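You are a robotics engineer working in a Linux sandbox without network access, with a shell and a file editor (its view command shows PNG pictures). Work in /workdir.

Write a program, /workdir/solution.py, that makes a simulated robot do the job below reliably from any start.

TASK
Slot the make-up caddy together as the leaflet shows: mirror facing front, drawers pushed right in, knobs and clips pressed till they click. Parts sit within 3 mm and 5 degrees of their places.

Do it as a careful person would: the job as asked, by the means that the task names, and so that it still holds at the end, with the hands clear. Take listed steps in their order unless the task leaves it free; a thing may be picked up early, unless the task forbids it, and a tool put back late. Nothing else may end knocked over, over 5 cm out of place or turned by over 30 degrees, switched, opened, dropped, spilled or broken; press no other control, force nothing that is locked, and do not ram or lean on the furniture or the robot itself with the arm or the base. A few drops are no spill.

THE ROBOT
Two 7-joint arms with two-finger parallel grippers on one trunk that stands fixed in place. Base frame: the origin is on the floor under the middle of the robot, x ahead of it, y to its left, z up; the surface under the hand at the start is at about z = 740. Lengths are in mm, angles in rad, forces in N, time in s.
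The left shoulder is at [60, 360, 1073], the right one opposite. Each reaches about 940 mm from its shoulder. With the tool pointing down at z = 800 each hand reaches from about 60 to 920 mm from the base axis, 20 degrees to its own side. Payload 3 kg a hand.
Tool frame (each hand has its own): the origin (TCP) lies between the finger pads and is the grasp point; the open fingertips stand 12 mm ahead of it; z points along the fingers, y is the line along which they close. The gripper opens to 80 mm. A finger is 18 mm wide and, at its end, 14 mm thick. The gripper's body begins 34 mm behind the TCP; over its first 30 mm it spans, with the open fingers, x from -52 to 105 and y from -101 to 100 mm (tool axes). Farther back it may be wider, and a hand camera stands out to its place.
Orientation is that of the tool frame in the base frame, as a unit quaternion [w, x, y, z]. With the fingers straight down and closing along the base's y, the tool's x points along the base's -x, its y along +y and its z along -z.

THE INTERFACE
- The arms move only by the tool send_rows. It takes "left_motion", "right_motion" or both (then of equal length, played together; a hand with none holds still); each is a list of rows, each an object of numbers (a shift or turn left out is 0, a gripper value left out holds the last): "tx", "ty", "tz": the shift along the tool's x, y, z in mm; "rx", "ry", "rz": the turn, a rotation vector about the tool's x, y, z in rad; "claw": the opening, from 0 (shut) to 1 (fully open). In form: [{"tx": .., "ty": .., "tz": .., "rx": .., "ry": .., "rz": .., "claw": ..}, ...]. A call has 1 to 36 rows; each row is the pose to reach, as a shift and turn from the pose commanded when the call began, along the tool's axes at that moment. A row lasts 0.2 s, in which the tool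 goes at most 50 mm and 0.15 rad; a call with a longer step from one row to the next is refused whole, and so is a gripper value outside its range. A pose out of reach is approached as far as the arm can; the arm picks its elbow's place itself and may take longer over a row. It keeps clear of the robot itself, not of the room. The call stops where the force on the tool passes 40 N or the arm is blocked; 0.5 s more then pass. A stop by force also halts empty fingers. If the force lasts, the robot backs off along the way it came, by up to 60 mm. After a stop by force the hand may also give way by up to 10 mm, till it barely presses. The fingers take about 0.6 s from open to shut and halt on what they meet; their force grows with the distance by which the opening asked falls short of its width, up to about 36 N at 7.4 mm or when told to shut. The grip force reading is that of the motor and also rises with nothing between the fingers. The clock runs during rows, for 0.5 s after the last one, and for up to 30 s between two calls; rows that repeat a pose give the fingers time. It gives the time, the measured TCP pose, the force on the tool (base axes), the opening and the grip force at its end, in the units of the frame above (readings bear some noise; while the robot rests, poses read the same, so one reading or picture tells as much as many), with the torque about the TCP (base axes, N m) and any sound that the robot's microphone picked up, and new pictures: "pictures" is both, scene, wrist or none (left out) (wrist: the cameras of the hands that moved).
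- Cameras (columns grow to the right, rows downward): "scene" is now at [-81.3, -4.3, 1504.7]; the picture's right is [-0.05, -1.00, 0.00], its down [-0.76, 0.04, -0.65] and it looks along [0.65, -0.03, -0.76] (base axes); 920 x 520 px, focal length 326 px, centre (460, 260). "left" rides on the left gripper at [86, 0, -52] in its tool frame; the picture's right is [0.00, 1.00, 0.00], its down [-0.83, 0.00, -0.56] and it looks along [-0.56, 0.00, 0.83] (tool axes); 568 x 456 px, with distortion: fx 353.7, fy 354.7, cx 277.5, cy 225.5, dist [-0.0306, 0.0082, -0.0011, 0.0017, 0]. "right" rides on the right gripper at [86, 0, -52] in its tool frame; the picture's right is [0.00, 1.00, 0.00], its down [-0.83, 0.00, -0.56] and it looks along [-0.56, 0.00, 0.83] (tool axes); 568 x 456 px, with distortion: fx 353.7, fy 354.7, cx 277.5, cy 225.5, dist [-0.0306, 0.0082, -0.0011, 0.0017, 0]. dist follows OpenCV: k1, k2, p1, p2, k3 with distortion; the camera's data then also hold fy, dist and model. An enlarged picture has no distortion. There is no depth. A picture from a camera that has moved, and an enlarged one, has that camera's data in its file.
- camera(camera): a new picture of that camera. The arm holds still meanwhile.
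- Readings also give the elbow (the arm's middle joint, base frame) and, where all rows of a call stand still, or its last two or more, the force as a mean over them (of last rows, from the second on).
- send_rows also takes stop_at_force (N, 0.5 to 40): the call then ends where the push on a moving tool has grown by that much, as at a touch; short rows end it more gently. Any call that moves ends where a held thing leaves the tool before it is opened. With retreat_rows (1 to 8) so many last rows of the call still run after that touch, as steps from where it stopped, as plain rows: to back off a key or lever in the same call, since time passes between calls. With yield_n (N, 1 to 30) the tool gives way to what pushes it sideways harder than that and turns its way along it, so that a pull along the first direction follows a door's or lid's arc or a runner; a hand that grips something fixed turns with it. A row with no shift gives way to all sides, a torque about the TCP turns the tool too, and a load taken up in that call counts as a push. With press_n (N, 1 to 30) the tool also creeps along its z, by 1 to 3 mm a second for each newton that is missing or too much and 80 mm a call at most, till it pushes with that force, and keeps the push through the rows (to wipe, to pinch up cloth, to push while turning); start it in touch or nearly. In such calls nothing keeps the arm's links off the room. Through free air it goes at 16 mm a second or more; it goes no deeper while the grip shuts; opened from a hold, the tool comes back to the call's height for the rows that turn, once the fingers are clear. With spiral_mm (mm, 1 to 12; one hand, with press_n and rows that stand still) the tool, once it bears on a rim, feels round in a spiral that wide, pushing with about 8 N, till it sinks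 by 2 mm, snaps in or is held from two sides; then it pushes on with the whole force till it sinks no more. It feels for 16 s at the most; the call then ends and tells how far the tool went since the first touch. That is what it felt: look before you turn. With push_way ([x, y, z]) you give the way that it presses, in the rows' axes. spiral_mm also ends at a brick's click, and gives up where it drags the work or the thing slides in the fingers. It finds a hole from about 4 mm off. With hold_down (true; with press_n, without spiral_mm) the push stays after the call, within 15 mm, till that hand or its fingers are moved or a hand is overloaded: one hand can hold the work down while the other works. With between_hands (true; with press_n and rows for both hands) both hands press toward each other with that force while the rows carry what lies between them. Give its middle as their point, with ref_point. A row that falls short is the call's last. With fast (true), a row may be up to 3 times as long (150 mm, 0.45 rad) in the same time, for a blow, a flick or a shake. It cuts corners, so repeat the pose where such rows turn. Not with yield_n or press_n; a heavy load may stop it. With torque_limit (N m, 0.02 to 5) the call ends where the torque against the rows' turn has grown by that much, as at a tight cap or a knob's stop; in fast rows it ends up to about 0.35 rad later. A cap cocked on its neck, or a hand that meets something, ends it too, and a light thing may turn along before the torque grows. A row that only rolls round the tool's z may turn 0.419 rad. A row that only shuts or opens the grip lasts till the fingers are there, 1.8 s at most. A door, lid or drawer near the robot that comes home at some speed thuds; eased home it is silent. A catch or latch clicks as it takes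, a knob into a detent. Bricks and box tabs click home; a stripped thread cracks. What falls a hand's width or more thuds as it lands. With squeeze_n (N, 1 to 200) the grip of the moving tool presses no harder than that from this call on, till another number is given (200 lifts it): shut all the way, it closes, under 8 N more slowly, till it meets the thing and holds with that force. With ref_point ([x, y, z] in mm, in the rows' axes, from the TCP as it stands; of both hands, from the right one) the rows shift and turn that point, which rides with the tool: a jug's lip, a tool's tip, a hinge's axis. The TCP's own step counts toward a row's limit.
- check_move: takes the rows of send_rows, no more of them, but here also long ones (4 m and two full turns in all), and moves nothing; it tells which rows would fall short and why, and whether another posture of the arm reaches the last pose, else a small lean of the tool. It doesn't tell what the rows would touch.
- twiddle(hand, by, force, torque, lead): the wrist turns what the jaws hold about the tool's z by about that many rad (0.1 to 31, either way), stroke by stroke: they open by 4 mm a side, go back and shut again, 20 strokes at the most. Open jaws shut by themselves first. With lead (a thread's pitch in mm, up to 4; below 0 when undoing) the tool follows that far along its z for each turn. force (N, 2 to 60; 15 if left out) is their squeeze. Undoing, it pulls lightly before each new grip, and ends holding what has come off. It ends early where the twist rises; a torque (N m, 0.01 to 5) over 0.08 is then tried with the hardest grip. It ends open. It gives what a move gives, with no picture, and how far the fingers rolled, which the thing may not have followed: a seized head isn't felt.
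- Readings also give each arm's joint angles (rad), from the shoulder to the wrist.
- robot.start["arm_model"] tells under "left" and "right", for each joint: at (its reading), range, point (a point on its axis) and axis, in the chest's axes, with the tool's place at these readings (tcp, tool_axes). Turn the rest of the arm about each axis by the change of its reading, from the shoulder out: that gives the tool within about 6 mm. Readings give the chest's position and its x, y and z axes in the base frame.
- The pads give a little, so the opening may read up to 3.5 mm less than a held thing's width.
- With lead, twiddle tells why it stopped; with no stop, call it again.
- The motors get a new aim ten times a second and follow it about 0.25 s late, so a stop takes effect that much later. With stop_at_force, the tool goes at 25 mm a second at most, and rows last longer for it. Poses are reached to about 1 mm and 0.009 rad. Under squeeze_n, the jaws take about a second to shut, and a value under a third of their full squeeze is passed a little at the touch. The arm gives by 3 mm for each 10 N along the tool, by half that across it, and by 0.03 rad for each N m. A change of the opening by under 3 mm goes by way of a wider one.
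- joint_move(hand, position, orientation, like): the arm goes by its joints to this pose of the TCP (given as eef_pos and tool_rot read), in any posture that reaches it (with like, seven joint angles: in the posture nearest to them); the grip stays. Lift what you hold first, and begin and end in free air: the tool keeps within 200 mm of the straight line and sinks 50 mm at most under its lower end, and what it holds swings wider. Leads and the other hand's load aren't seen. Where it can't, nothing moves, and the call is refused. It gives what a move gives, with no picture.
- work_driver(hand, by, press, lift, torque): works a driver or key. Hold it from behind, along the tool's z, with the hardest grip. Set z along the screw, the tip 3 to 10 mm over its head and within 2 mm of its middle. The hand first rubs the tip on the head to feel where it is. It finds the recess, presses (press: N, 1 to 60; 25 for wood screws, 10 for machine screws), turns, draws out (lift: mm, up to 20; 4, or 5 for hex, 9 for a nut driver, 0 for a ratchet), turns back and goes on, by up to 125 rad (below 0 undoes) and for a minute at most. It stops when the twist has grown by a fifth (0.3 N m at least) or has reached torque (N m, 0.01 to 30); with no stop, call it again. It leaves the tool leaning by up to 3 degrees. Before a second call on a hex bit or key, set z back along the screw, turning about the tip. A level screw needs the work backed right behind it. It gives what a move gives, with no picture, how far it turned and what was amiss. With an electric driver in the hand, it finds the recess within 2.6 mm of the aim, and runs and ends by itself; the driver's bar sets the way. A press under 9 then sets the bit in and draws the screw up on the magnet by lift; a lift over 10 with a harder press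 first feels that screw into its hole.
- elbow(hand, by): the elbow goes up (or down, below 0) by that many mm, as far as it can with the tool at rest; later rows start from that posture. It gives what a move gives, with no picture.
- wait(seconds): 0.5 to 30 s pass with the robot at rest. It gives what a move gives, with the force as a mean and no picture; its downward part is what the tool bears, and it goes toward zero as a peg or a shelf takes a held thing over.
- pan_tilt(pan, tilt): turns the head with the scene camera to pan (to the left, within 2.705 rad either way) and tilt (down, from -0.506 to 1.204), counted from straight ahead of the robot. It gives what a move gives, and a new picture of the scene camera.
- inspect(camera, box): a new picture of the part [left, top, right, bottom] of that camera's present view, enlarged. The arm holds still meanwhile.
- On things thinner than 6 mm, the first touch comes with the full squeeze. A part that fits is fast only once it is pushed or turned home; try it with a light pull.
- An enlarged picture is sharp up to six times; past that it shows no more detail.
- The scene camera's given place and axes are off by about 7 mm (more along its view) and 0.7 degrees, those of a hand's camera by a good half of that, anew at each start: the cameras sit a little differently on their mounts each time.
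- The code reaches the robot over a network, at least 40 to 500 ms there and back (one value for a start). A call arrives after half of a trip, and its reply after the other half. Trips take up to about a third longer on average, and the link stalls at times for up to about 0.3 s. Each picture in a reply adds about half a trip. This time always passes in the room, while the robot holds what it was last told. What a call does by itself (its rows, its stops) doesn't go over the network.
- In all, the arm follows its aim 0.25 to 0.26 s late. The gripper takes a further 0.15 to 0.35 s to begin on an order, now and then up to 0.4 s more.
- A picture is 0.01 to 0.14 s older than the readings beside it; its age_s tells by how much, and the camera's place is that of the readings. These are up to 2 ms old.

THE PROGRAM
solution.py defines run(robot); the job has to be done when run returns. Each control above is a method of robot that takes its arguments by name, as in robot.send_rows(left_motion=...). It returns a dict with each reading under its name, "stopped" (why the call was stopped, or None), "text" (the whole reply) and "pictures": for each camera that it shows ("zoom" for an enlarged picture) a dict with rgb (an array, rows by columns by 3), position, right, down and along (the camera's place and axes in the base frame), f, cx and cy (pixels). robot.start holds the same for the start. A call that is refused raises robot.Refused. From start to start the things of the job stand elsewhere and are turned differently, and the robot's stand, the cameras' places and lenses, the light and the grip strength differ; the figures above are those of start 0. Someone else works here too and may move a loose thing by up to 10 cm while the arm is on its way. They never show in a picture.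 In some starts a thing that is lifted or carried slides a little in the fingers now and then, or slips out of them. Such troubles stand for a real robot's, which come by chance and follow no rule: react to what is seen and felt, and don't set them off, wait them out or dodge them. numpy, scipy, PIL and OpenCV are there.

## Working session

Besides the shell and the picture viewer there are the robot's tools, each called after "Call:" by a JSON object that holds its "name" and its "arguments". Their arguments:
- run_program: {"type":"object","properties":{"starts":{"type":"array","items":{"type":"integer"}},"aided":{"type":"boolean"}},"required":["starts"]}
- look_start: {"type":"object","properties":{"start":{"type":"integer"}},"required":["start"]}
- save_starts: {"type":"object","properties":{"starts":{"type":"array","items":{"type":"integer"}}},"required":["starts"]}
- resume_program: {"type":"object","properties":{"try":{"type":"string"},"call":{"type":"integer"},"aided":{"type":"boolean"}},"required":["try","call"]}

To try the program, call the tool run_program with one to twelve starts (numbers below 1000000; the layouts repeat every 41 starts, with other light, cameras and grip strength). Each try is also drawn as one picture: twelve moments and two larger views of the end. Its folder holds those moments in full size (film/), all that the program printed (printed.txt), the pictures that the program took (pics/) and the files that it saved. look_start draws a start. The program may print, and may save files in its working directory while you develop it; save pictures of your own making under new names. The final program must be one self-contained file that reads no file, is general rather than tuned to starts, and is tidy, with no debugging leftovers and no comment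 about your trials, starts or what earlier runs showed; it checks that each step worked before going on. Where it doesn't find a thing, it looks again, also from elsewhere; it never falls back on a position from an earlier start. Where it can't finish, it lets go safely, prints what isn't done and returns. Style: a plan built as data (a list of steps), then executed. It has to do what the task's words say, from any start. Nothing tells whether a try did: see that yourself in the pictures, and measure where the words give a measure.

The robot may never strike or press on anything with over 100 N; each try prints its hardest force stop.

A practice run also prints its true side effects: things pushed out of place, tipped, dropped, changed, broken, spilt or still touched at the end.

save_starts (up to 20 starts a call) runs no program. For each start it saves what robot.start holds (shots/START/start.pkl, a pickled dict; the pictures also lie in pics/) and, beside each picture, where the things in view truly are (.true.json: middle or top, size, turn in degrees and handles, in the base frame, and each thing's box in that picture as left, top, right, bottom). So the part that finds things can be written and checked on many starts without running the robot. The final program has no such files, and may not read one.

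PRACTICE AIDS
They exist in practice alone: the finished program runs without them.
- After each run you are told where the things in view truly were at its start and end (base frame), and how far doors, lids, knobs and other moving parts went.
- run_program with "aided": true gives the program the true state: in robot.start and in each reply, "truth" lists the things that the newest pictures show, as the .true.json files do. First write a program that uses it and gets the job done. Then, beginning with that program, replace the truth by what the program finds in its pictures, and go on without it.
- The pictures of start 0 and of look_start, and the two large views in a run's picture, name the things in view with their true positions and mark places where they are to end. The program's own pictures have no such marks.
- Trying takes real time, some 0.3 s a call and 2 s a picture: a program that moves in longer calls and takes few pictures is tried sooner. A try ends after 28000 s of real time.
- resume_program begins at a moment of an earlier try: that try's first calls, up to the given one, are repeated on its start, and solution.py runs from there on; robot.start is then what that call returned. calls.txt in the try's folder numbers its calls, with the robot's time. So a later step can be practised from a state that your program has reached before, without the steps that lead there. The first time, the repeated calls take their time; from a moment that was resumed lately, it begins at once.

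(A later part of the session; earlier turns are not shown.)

```bash
cd /workdir; ls -la . src dev; wc -l src/*.py
```

```text
.:
total 156
drwxr-xr-x 11 agent agent   4096 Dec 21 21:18 .
drwxr-xr-x 22 root  root    4096 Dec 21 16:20 ..
drwxr-xr-x  2 agent agent   4096 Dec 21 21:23 dev
drwxr-xr-x  2 agent agent   4096 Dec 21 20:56 pics
drwxr-xr-x 44 agent agent   4096 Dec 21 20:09 runs
drwxr-xr-x 32 agent agent   4096 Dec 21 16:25 shots
-rw-r--r--  1 agent agent 109404 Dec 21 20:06 solution.py
drwxr-xr-x  2 agent agent   4096 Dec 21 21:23 src
drwxr-xr-x  2 agent agent   4096 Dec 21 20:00 src_bak_2000
drwxr-xr-x  2 agent agent   4096 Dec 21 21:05 src_bak_2100
drwxr-xr-x  2 agent agent   4096 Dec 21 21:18 src_bak_2130
drwxr-xr-x  3 agent agent   4096 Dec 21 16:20 start0

dev:
total 180
drwxr-xr-x  2 agent agent  4096 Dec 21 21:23 .
drwxr-xr-x 11 agent agent  4096 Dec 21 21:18 ..
-rw-r--r--  1 agent agent  5549 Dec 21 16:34 base.py
-rw-r--r--  1 agent agent   903 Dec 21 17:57 build.py
-rw-r--r--  1 agent agent  1672 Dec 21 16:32 cal1.py
-rw-r--r--  1 agent agent  1262 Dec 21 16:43 cal2.py
-rw-r--r--  1 agent agent  2079 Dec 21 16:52 col.py
-rw-r--r--  1 agent agent   220 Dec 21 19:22 crop.py
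-rw-r--r--  1 agent agent  7793 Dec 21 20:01 dry.py
-rw-r--r--  1 agent agent   601 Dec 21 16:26 ex1.py
-rw-r--r--  1 agent agent   901 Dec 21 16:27 ex2.py
-rw-r--r--  1 agent agent  1939 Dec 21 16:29 ex3.py
-rw-r--r--  1 agent agent   562 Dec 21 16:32 ex4.py
-rw-r--r--  1 agent agent   977 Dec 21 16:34 ex5.py
-rw-r--r--  1 agent agent  1491 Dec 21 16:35 ex6.py
-rw-r--r--  1 agent agent  1126 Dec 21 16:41 ex7.py
-rw-r--r--  1 agent agent  1024 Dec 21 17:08 h_err.py
-rw-r--r--  1 agent agent  1590 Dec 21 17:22 h_ik.py
-rw-r--r--  1 agent agent  1656 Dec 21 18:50 lev.py
-rw-r--r--  1 agent agent  2355 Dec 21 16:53 lib.py
-rw-r--r--  1 agent agent  3339 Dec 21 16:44 meas.py
-rw-r--r--  1 agent agent  1188 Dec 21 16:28 mont.py
-rw-r--r--  1 agent agent   918 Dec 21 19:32 replay.py
-rwxr-xr-x  1 agent agent   288 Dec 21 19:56 show.sh
-rw-r--r--  1 agent agent   139 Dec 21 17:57 sub.py
-rw-r--r--  1 agent agent   813 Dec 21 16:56 t1.py
-rw-r--r--  1 agent agent  1851 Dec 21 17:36 t10.py
-rw-r--r--  1 agent agent   381 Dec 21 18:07 t11.py
-rw-r--r--  1 agent agent   876 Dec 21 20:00 t12.py
-rw-r--r--  1 agent agent   454 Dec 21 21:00 t13.py
-rw-r--r--  1 agent agent   573 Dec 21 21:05 t14.py
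-rw-r--r--  1 agent agent   559 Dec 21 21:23 t15.py
-rw-r--r--  1 agent agent  1080 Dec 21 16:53 t2.py
-rw-r--r--  1 agent agent   609 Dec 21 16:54 t3.py
-rw-r--r--  1 agent agent   532 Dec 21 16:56 t4.py
-rw-r--r--  1 agent agent  1129 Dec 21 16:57 t5.py
-rw-r--r--  1 agent agent   500 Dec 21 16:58 t6.py
-rw-r--r--  1 agent agent   686 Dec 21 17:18 t7.py
-rw-r--r--  1 agent agent  1359 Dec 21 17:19 t8.py
-rw-r--r--  1 agent agent   801 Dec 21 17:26 t9.py
-rw-r--r--  1 agent agent 10577 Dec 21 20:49 wrap.py

src:
total 152
drwxr-xr-x  2 agent agent  4096 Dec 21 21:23 .
drwxr-xr-x 11 agent agent  4096 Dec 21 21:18 ..
-rw-r--r--  1 agent agent  3523 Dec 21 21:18 10_frames.py
-rw-r--r--  1 agent agent 18036 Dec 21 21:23 20_shapes.py
-rw-r--r--  1 agent agent 21886 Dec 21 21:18 30_vision.py
-rw-r--r--  1 agent agent 14299 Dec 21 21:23 40_arms.py
-rw-r--r--  1 agent agent 12670 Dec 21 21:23 50_bench.py
-rw-r--r--  1 agent agent  5555 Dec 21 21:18 60_survey.py
-rw-r--r--  1 agent agent  7502 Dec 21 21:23 70_take.py
-rw-r--r--  1 agent agent  7974 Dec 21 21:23 72_regrasp.py
-rw-r--r--  1 agent agent  3420 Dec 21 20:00 75_turn.py
-rw-r--r--  1 agent agent  9836 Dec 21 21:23 77_room.py
-rw-r--r--  1 agent agent 12401 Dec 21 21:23 80_set.py
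-rw-r--r--  1 agent agent  7516 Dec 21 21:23 90_plan.py
   121 src/10_frames.py
   365 src/20_shapes.py
   391 src/30_vision.py
   272 src/40_arms.py
   255 src/50_bench.py
   107 src/60_survey.py
   163 src/70_take.py
   142 src/72_regrasp.py
    63 src/75_turn.py
   186 src/77_room.py
   273 src/80_set.py
   178 src/90_plan.py
  2516 total
```

```bash
cd /workdir; cat dev/wrap.py; cat dev/dry.py; cat dev/build.py
```

```text
# ===== development wrapper =====
import os, pickle, time, traceback, copy, base64, zlib, sys
np.set_printoptions(precision=2, suppress=True, linewidth=170)
class Dev:
    n = 0; calls = 0; clock = 0.; truth = {}; f = None; quiet = 0; bench = None; t0 = time.time(); keep = True
def log(*a):
    if Dev.f is None: Dev.f = open('log.txt', 'w')
    print(*a, file=Dev.f, flush=True)
def say(*a): log(*a); print(*a)
def overlay(view, bodies, scene):
    im = np.clip(view.rgb[..., ::-1] * 1.2, 0, 255).astype(np.uint8); k = 1.5
    im = cv2.resize(im, None, fx=k, fy=k, interpolation=cv2.INTER_CUBIC)
    P, D = view.edges_of(bodies, scene) if bodies else ([], [])
    if len(P):
        px, d, n = view.across(P, D); off, cl = view.nearest_edge(px, n, 1.5)
        ok = (cl > .3) & (abs(off) < 2.5 * np.hypot(.4, .15 * view.focal / d))
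        for p, o in zip(px, ok): cv2.circle(im, tuple(np.int32(((p + .5) * k - .5) * 16)), 14, (0, 255, 0) if o else (0, 0, 255), -1, cv2.LINE_AA, 4)
    return np.ascontiguousarray(im[::-1, ::-1]) if view.pose[2, 1] > 0 else im
SHAPES = {id(v): k for k, v in list(globals().items()) if isinstance(v, Shape)}
SHAPES.update({id(r[1]): f'RACKS[{i}][1]' for i, r in enumerate(RACKS)})
def pack(b): return (b.name, SHAPES.get(id(b.shape)) or ((b.shape.solids[0].centres, b.shape.solids[0].radii) if isinstance(b.shape.solids[0], Balls) else None), b.pose)
def packview(v): return dict(png=cv2.imencode('.webp', v.rgb, [cv2.IMWRITE_WEBP_QUALITY, 97])[1], f=v.focal, c=v.centre, pose=v.pose, screens=[pack(b) for b in v.screens], cast=v.cast)
_init = View.__init__
def _vinit(self, picture, pose, screens=(), cast=(0, 0)): _init(self, picture, pose, screens, cast); self.cast = cast
View.__init__ = _vinit
_fit, _find = fit, find
def fit(guesses, views, scene):
    Dev.n += 1; tag = f'f{Dev.n:03d}'
    pickle.dump(dict(views=[packview(v) for v in views], scene=[pack(b) for b in scene], guesses=[([pack(b) for b in g.bodies], g.spread, g.anchor) for g in guesses]), open(tag + '.pkl', 'wb'))
    t = time.time(); r = _fit(guesses, views, scene)
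    log(f'  {tag} {time.time() - t:.1f}s', *[f'| {g.bodies[0].name} {g.step} sup {g.support:.2f} n {g.seen}' for g in guesses])
    ims = [overlay(v, sum((g.bodies for g in guesses), []), scene) for v in views]
    cv2.imwrite(tag + '.jpg', np.hstack([cv2.resize(i, (i.shape[1] * 684 // i.shape[0], 684)) for i in ims]), [1, 88])
    return r
_track = track
def track(bodies, spread, widening, views, scene, anchor=None):
    global fit
    Dev.n += 1; tag = f'f{Dev.n:03d}'; P0 = bodies[0].pose; M0 = bodies[0].middle
    pickle.dump(dict(views=[packview(v) for v in views], scene=[pack(b) for b in scene], guesses=[([pack(b) for b in bodies], spread, anchor)]), open(tag + '.pkl', 'wb'))
    t = time.time(); logged, fit = fit, _fit
    try: r = _track(bodies, spread, widening, views, scene, anchor)
    finally: fit = logged
    A = frame(*M0) if anchor is None else anchor
    log(f'  {tag} {time.time() - t:.1f}s track {bodies[0].name} {untwist(inv(A) @ bodies[0].pose @ inv(P0) @ A)} sup {r:.2f}')
    ims = [overlay(v, bodies, scene) for v in views]
    cv2.imwrite(tag + '.jpg', np.hstack([cv2.resize(i, (i.shape[1] * 684 // i.shape[0], 684)) for i in ims]), [1, 88])
    return r
def find(group, view, others, level, inside):
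    Dev.n += 1; tag = f'f{Dev.n:03d}'
    pickle.dump(dict(views=[packview(view)], scene=[pack(b) for b in others], find=(group[0].name, SHAPES[id(group[0].shape)]), level=level, racks=Dev.bench.racks), open(tag + '.pkl', 'wb'))
    t = time.time(); q, pose = _find(group, view, others, level, inside)
    log(f'  {tag} {time.time() - t:.1f}s find {group[0].name} q {q:.2f}', None if pose is None else untwist(pose))
    b = [] if pose is None else [Body('x', group[0].shape, pose)]
    cv2.imwrite(tag + '.jpg', overlay(view, b, b + others), [1, 88])
    return q, pose
class Tap:
    def __init__(s, robot): s._r = robot; s.start = robot.start; s.Refused = robot.Refused
    def __getattr__(s, name):
        def call(**kw):
            r = getattr(s._r, name)(**kw); Dev.calls += 1
            tr = r.get('truth'); tr = tr.get('things') if isinstance(tr, dict) else tr
            if tr: Dev.truth = tr
            if 'clock' in r: Dev.clock = r['clock']
            h = kw.get('hand') or ('left' if 'left_motion' in kw else 'right' if 'right_motion' in kw else None)
            if h:
                rows = kw.get(h + '_motion') or [{}]; opt = {k: v for k, v in kw.items() if not k.endswith('_motion') and k not in ('hand', 'position', 'orientation', 'like')}
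                last = np.array([rows[-1].get(k, 0) for k in ('tx', 'ty', 'tz')])
                extra = [l for l in r['text'].split('\n') if (':' not in l[:22] or 'ound' in l) and 'joints allow' not in l and l != r['stopped']] + [f'{k}={v}' for k, v in r.items() if not k.startswith(('left', 'right', 'chest', 'head')) and not k.startswith('stop') and k not in ('clock', 'text', 'pictures', 'truth')]
                log(f'#{Dev.calls} {Dev.clock:.1f} {h[0]} {name[:5]} n{len(rows)} {last.round(1)}', rows[-1].get('claw', ''), opt or '', '->', np.array(r[h + '_eef_pos']), 'F', np.array(r[h + '_wrist_force']), 'T', np.array(r[h + '_torque']), 'w', r[h + '_grip_width'], ('STOP ' + r['stopped'].replace('the force on the tool changed by as much as was asked', 'force').split('; the commanded')[0]) if r['stopped'] else '', ' '.join(extra)[:300])
            return r
        return call
_binit = Bench.__init__
def _bench(self, robot, jobs): _binit(self, robot, jobs); Dev.bench = self
Bench.__init__ = _bench
_ls = least_squares
def least_squares(*a, **k):
    r = _ls(*a, **k); log('  ls', r.x, 'rms', np.std(r.fun[:-18]) * .4); return r
def state_of(b):
    par = lambda p: None if p is None else p.name
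    return dict(things=[(n, SHAPES[id(t.shape)], t.local, par(t.parent)) for n, t in b.things.items()], racks=b.racks, calls=Dev.calls,
                cams={c.name: (c.mount, c.cast, c.focal, c.centre, c.size) for c in (b.left.camera, b.right.camera, b.head)},
                loads={h.name: h.load and h.load.name for h in (b.left, b.right)}, arms={h.name: h.arm.__dict__ for h in (b.left, b.right)})
def restore(b, st):
    hands = {'left': b.left, 'right': b.right}
    b.things = {n: Body(n, eval(s), l) for n, s, l, p in st['things']}
    for n, s, l, p in st['things']: b[n].parent = hands.get(p) or b.things.get(p)
    set_racks(b, st['racks'])
    b.head = Camera.__new__(Camera); b.head.name, b.head.robot = 'scene', b.robot
    for c in (b.left.camera, b.right.camera, b.head): c.mount, c.cast, c.focal, c.centre, c.size = st['cams'][c.name]
    for n, h in hands.items(): h.load = b.things.get(st['loads'][n])
    Dev.calls = st['calls']
_rate = best_grasp
def best_grasp(bench, hand, part, *a):
    t = time.time(); m, g = _rate(bench, hand, part, *a); log(f'  grasp {time.time() - t:.1f}s {m:.1f}', hand.name, part.name, g and f'{g.pose[:3, 3]} z {g.pose[:3, 2]} x {g.pose[:3, 0]} turn {g.turn} lean {g.lean}'); return m, g
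_mis = misplacement
def misplacement(bench, part, views):
    H = bench.jobs[part.name].home; r = _mis(bench, part, views); log('  PLACED', part.name, untwist(frame(*-H[:3, 3]) @ part.local @ inv(H) @ frame(*H[:3, 3])), np.array(r)); return r
_sight = sight
def sight(bench, hand, job, views):
    r = _sight(bench, hand, job, views); log('  sight: mates off', untwist(inv(bench['base'].pose) @ r)[:3], 'in hand', untwist(hand.load.local @ hand.grasp.pose)); return r
SKIP_LOST = True
def snapshot_loss(bench, k):
    for body in [b for b in bench.things.values() if b.local is None]:
        say('LOST', body.name, 'step', k, 'at', untwist(body.last_seen), 'call', Dev.calls)
        for h in bench.hands: bench.park(h)
        spot = body.last_seen[:3, 3] * [1, 1, 0] + [0, 0, 750]
        pts = spot + np.array([(x, y, 0) for x in (-120, 0, 120) for y in (-120, 0, 120)])
        views = [bench.head_picture(padded(pts, 150))]
        for h in bench.hands:
            for hd in (range(-60, 1, 20), range(20, 81, 20)):
                try: v = bench.look(h, pts, 60, headings=hd, slopes=(56, 70), distances=(380,))
                except Trouble: v = None
                if v: views.append(v)
                log('  truth', [(t['name'], t.get('centre'), t.get('size'), t.get('yaw')) for t in Dev.truth if np.linalg.norm(np.subtract(t.get('centre', [0, 0, 0]), spot)) < 250])
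        pickle.dump(dict(views=[packview(v) for v in views], scene=[pack(b) for b in bench.scene], lost=(body.name, SHAPES[id(body.shape)], body.last_seen), racks=bench.racks), open(f'lost{k:02d}.pkl', 'wb'))
        for i, v in enumerate(views): cv2.imwrite(f'lost{k:02d}_{i}.jpg', overlay(v, [], []))
        body.parent, body.local = None, frame(2000, 0, 0)
        if body.name in bench.jobs and body.shape not in MOVABLE: body.parent, body.local = bench['base'], bench.jobs[body.name].home
RESUME = None; STOP = None; HOOK = None
_run = run
def run(robot):
    if RESUME:
        st = pickle.loads(zlib.decompress(base64.b64decode(RESUME))); start = dict(robot.start)
        start.update(arm_model=st['arm_model'], pictures={h: dict(position=[0, 0, 0], along=[0, 0, 1], down=[0, 1, 0], f=1, cx=0, cy=0, rgb=np.zeros((2, 2, 3))) for h in ('left', 'right')})
        if 'left_eef_pos' not in start: start.update({k: v for k, v in robot.wait(seconds=.5).items() if k != 'pictures'})
        tap = Tap(robot); tap.start = start
    else: tap = Tap(robot)
    def wrapped(k, label, action):
        def go(bench, *a):
            if RESUME and k == FIRST and not bench.things: restore(bench, st)
            if k and not os.path.exists(f'state{k:02d}.pkl'):
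                pickle.dump(dict(state_of(bench), k=k, arm_model=tap.start['arm_model']), open(f'state{k:02d}.pkl', 'wb'))
            log(f'== step {k} {label} calls {Dev.calls} clock {Dev.clock:.0f} real {time.time() - Dev.t0:.0f}')
            try: return action(bench, *a)
            except Trouble as e:
                log('TROUBLE', e)
                if isinstance(e, Dropped) and SKIP_LOST: return snapshot_loss(bench, k)
                raise
        return go
    PLAN[:] = [(s[0], wrapped(k, s[0], s[1]), *s[2:]) for k, s in enumerate(PLAN)][FIRST if RESUME else 0:STOP]
    if HOOK: PLAN.append(('hook', wrapped(STOP or 99, 'hook', HOOK)))
    try: _run(tap)
    except Exception: say(traceback.format_exc())
    log(f'end clock {Dev.clock:.0f} real {time.time() - Dev.t0:.0f} calls {Dev.calls}')
    b = Dev.bench
    for t in b.scene: log(t.name, getattr(t.parent, 'name', None), untwist(t.local))
"""kinematic dry run with perfect perception: python dev/dry.py starts..."""
import sys,os
os.environ['OMP_NUM_THREADS']=os.environ['OPENBLAS_NUM_THREADS']='1'
exec(open('/workdir/dev/lib.py').read())
import traceback,builtins
V='-v' in sys.argv
class Fake:
    class Refused(Exception): pass
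    def __init__(s,start):
        s.start=start; s.state={k:v for k,v in start.items() if k not in('pictures',)}; s.n=0; s.worst={}
    def put(s,h,pose,q):
        s.state[h+'_eef_pos']=pose[:3,3]; s.state[h+'_tool_rot']=np.roll(Rotation.from_matrix(pose[:3,:3]).as_quat(),1); s.state[h+'_joint angles']=q
    def reply(s): s.n+=1; return dict(s.state,stopped=None,text='click',heard='snap')
    def joint_move(s,hand,position,orientation,like):
        s.put(hand,read_pose(position,orientation),like); return s.reply()
    def wait(s,seconds): return s.reply()
    def send_rows(s,**k):
        for h in('left','right'):
            rows=k.get(h+'_motion')
            if not rows: continue
            H=getattr(B,h); P=H.pose@twist([[r.get(a,0)*f for a,f in zip(('tx','ty','tz','rx','ry','rz'),[1]*3+[180/np.pi]*3)] for r in rows])
            (q,),(aw,)=H.arm.follow(np.array([[H.pose,*P]]),H.joints[None]); q,aw=q[1:],aw[1:]
            if np.isinf(aw).any() or abs(np.diff(np.r_[H.joints[None],q],axis=0)).max()>1.2: note(f'{h} rows infeasible at {P[-1][:3,3]} jump {abs(np.diff(np.r_[H.joints[None],q],axis=0)).max(0)}')
            if 'tx' in rows[0]:
                c=H.clearance(P,q,H.other.bodies(),20).min()
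                if c<10: note(f'{h} near other arm {c:.0f}')
                load,H.load=H.load,None
                for b in B.scene+B.surroundings:
                    if b is load or (s.label=='turn the base to the hands' and load): continue
                    c=H.clearance(P,q,[b],3).min()
                    if c<.5 and not(H.opening<1): note(f'{h} hand touches {b.name} {c:.1f}')
                H.load=load
            s.put(h,P[-1],q[-1])
            if 'claw' in rows[-1]:
                w=rows[-1]['claw']*80
                if w==0 and GR[0] and GR[0].width and sys._getframe(4).f_code.co_name=='grip': w=GR[0].width-.5
                s.state[h+'_grip_width']=w
        return s.reply()
def note(m):
    if (R.label,m[:28]) not in NOTES: NOTES.add((R.label,m[:28])); builtins.print('   !',R.label,':',m)
GR=[None]; _bg=best_grasp
def best_grasp(bench,hand,part,*a):
    t=time.time(); m,g=_bg(bench,hand,part,*a); GR[0]=g
    if V or (g and m<-6 and sys._getframe(1).f_code.co_name=='grip'): builtins.print(f'     {hand.name} {part.name} {m:.1f} {time.time()-t:.1f}s',g and f'{g.pose[:3,3]} z {g.pose[:3,2]} x {g.pose[:3,0]} turn {g.turn} lean {g.lean}')
    if (not g or m<-6.5) and W and (sys._getframe(1).f_code.co_name=='grip' or sys._getframe(3).f_code.co_name=='make_room' or sys._getframe(1).f_code.co_name=='reach_for'): why(bench,hand,part,*a)
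    return m,g
W='-w' in sys.argv
def why(bench,hand,part,grasps,later,along=()):
    out=[]
    for g in grasps:
        poses=np.array([backed(g.seat(part)@g.pose,d) for d in(70,25,0)]+[p@g.pose for p in later]+[backed(later[-1]@g.pose,30)])
        q,aw=[np.concatenate(r,1)[0] for r in zip(*map(hand.arm.follow,[poses[None,:3],poses[None,3:]]))]; bad=[]
        for b in bench.obstacles(hand,[part]):
            c=hand.clearance(poses,q,[b],5,g.opening)
            if c.min()<2.5: bad.append((round(c.min(),1),b.name,int(c.argmin())))
        out.append((np.isinf(aw).any()*100-min([b[0] for b in bad]+[3]),f'        {g.pose[:3,3]} z {g.pose[:3,2]} x {g.pose[:3,0]} t{g.turn} l{g.lean} aw {aw.max():.1f}@{aw.argmax()} '+' '.join(f'{n}@{k}:{c:.1f}' for c,n,k in sorted(bad)[:4])))
    builtins.print('      why',part.name); [builtins.print(o[1]) for o in sorted(out)[:6]]
_fw=Bench.free_way
def fw(self,hand,goal,posture):
    r=_fw(self,hand,goal,posture); obstacles=self.obstacles(hand)+hand.other.bodies()
    if r is None and '-n' in sys.argv:
        q=np.linspace(hand.joints,posture,20); P=hand.arm.forward(q)[0]
        builtins.print('      no way',hand.name,hand.pose[:3,3],'->',goal[:3,3],goal[:3,2],hand.joints,posture,[(b.name,hand.clearance(P,q,[b],30).round().tolist()) for b in obstacles if hand.clearance(P,q,[b],30).min()<24])
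    return r
Bench.free_way=fw
def fake_locate(self,bodies,spot,radius=0):
    for b in bodies:
        if b.shape is KNOB and b.pose[2,2]>-.9: z=b.pose[:3,2]; b.pose=frame(*b.pose[:2,3],740,rz=np.degrees(np.arctan2(z[1],z[0])))@frame(z=6.5,ry=88)
Bench.locate=fake_locate
_sa=set_aside
def set_aside(bench,thing,site):
    a=thing.middle; t=time.time(); r=_sa(bench,thing,site); builtins.print('     aside',R.label,':',thing.name,a,'->',thing.middle,r,f'{time.time()-t:.0f}s'); return r
def fit(gs,views,scene):
    for g in gs: g.support=1.
    return 1.
refine=fit
track=lambda *a: 1.
Hand.picture=lambda s,p: 1
if not V: print=lambda *a: None
def fake_survey(bench,n):
    dice=np.random.default_rng(n)
    t=json.load(open(f'/workdir/shots/{n%30}/pics/000_scene.true.json')); t=t['things'] if isinstance(t,dict) else t
    get=lambda name:[x for x in t if x['name']==name]
    for h in(bench.left,bench.right): h.line(raised(h.pose,max(1070-h.pose[2,3],1))); bench.park(h)
    for name,shape,_,parts in RACKS:
        bench.things[name]=Body(name,shape); bench.things.update({p:Body(p,f,pose,bench[name]) for p,f,pose in parts})
    set_racks(bench,frame(*get('long back board')[0]['centre'][:2],740))
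    bench.things.update({name:Body(name,shape) for name,shape in {**LARGE_THINGS,**SMALL_THINGS}.items()})
    at=lambda x,z,d=0: frame(*x['centre'][:2],z,rz=x['yaw']+d)
    bench['base'].pose=at(get('caddy base')[0],752,0)
    if n>=30: bench['base'].pose=bench['base'].pose@frame(rz=180)
    for nm,x in zip(('lower drawer','upper drawer'),get('small drawer')): bench[nm].pose=at(x,740)
    bench['cup'].pose=at(get('brush cup')[0],740); bench['shelf'].pose=at(get('drawer shelf')[0],756); bench['window board'].pose=at(get('window board')[0],756)
    bench['upper knob'].pose=bench.racks@frame(-45.5,-25,22); bench['lower knob'].pose=bench.racks@frame(-45.5,25,22)
    todo=[('left clip',frame()),('right clip',frame())]+[[],[('lower knob',frame(z=6.5,ry=88))],[('lower knob',frame(z=16,rx=180))]][n%3]
    for nm,rest in todo:
        bench[nm].local=None
        while 1:
            p=bench.racks@frame(dice.uniform(-200,-75),dice.uniform(-160,150),rz=dice.uniform(0,360))@rest
            if room_for(bench[nm].shape.skin,p[None],bench.scene,20)[0]>GAP: break
        bench[nm].pose=p
GAP=12
for st in PLAN:
    if st[1] is mount: st[2].force=.01
_mis=misplacement; FIRST=set()
def misplacement(bench,part,views):
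    if (part.name,R) not in FIRST and '-p' in sys.argv and [st for st in PLAN if st[0]==part.name][0][2].pushes and 'drawer' not in part.name: FIRST.add((part.name,R)); part.local=raised(bench.jobs[part.name].home,3)
    return _mis(bench,part,views)
def begin(n):
    global R,B,NOTES
    R=Fake(load(f'/workdir/shots/{n%30}/start.pkl')); R.label='survey'; NOTES=set(); B=Bench(R,JOBS); fake_survey(B,n)
for n in [int(a) for a in sys.argv[1:] if a[0]!='-']:
    t0=time.time(); begin(n)
    builtins.print('== start',n)
    for label,action,*args in PLAN[1:]:
        R.label=label
        if V: builtins.print('  ',label,f'{time.time()-t0:.0f}s')
        try: action(B,*args)
        except Trouble as e:
            builtins.print('   TROUBLE',label,':',e)
            for h in(B.left,B.right): h.load=None; h.busy=False; R.put(h.name,B.parking(h),h.arm.solve(B.parking(h))[0][0]); h.read(R.state); h.aimed=h.pose
            if action is mount: B[args[0].part].parent=B['base']; B[args[0].part].local=args[0].home
    builtins.print('   site',untwist(B['base'].pose)[[0,1,5]],'calls',R.n,f'{time.time()-t0:.0f}s',flush=True)
import glob,sys,argparse,zlib,base64,pickle
a=argparse.ArgumentParser(); a.add_argument('--final',action='store_true'); a.add_argument('--resume'); a.add_argument('--stop',type=int); a.add_argument('--hook'); a.add_argument('--first',type=int); a=a.parse_args()
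s=''.join(open(f).read() for f in sorted(glob.glob('/workdir/src/[0-9]*.py')))
if not a.final:
    s+=open('/workdir/dev/wrap.py').read()
    if a.resume:
        r,k=a.resume.split(':'); raw=open(glob.glob(f'/workdir/runs/{r}*/state{int(k):02d}.pkl')[0],'rb').read()
        s+=f'RESUME = {base64.b64encode(zlib.compress(raw))!r}\n'; s+=f'FIRST = {a.first or int(k)}\n'; print('resume at call',pickle.loads(raw)['calls'])
    if a.stop: s+=f'STOP = {a.stop}\n'
    if a.hook: s+=open(f'/workdir/dev/{a.hook}').read()+'\nHOOK = hook\n'
compile(s,'solution.py','exec'); open('/workdir/solution.py','w').write(s); print(s.count('\n'),'lines')
```

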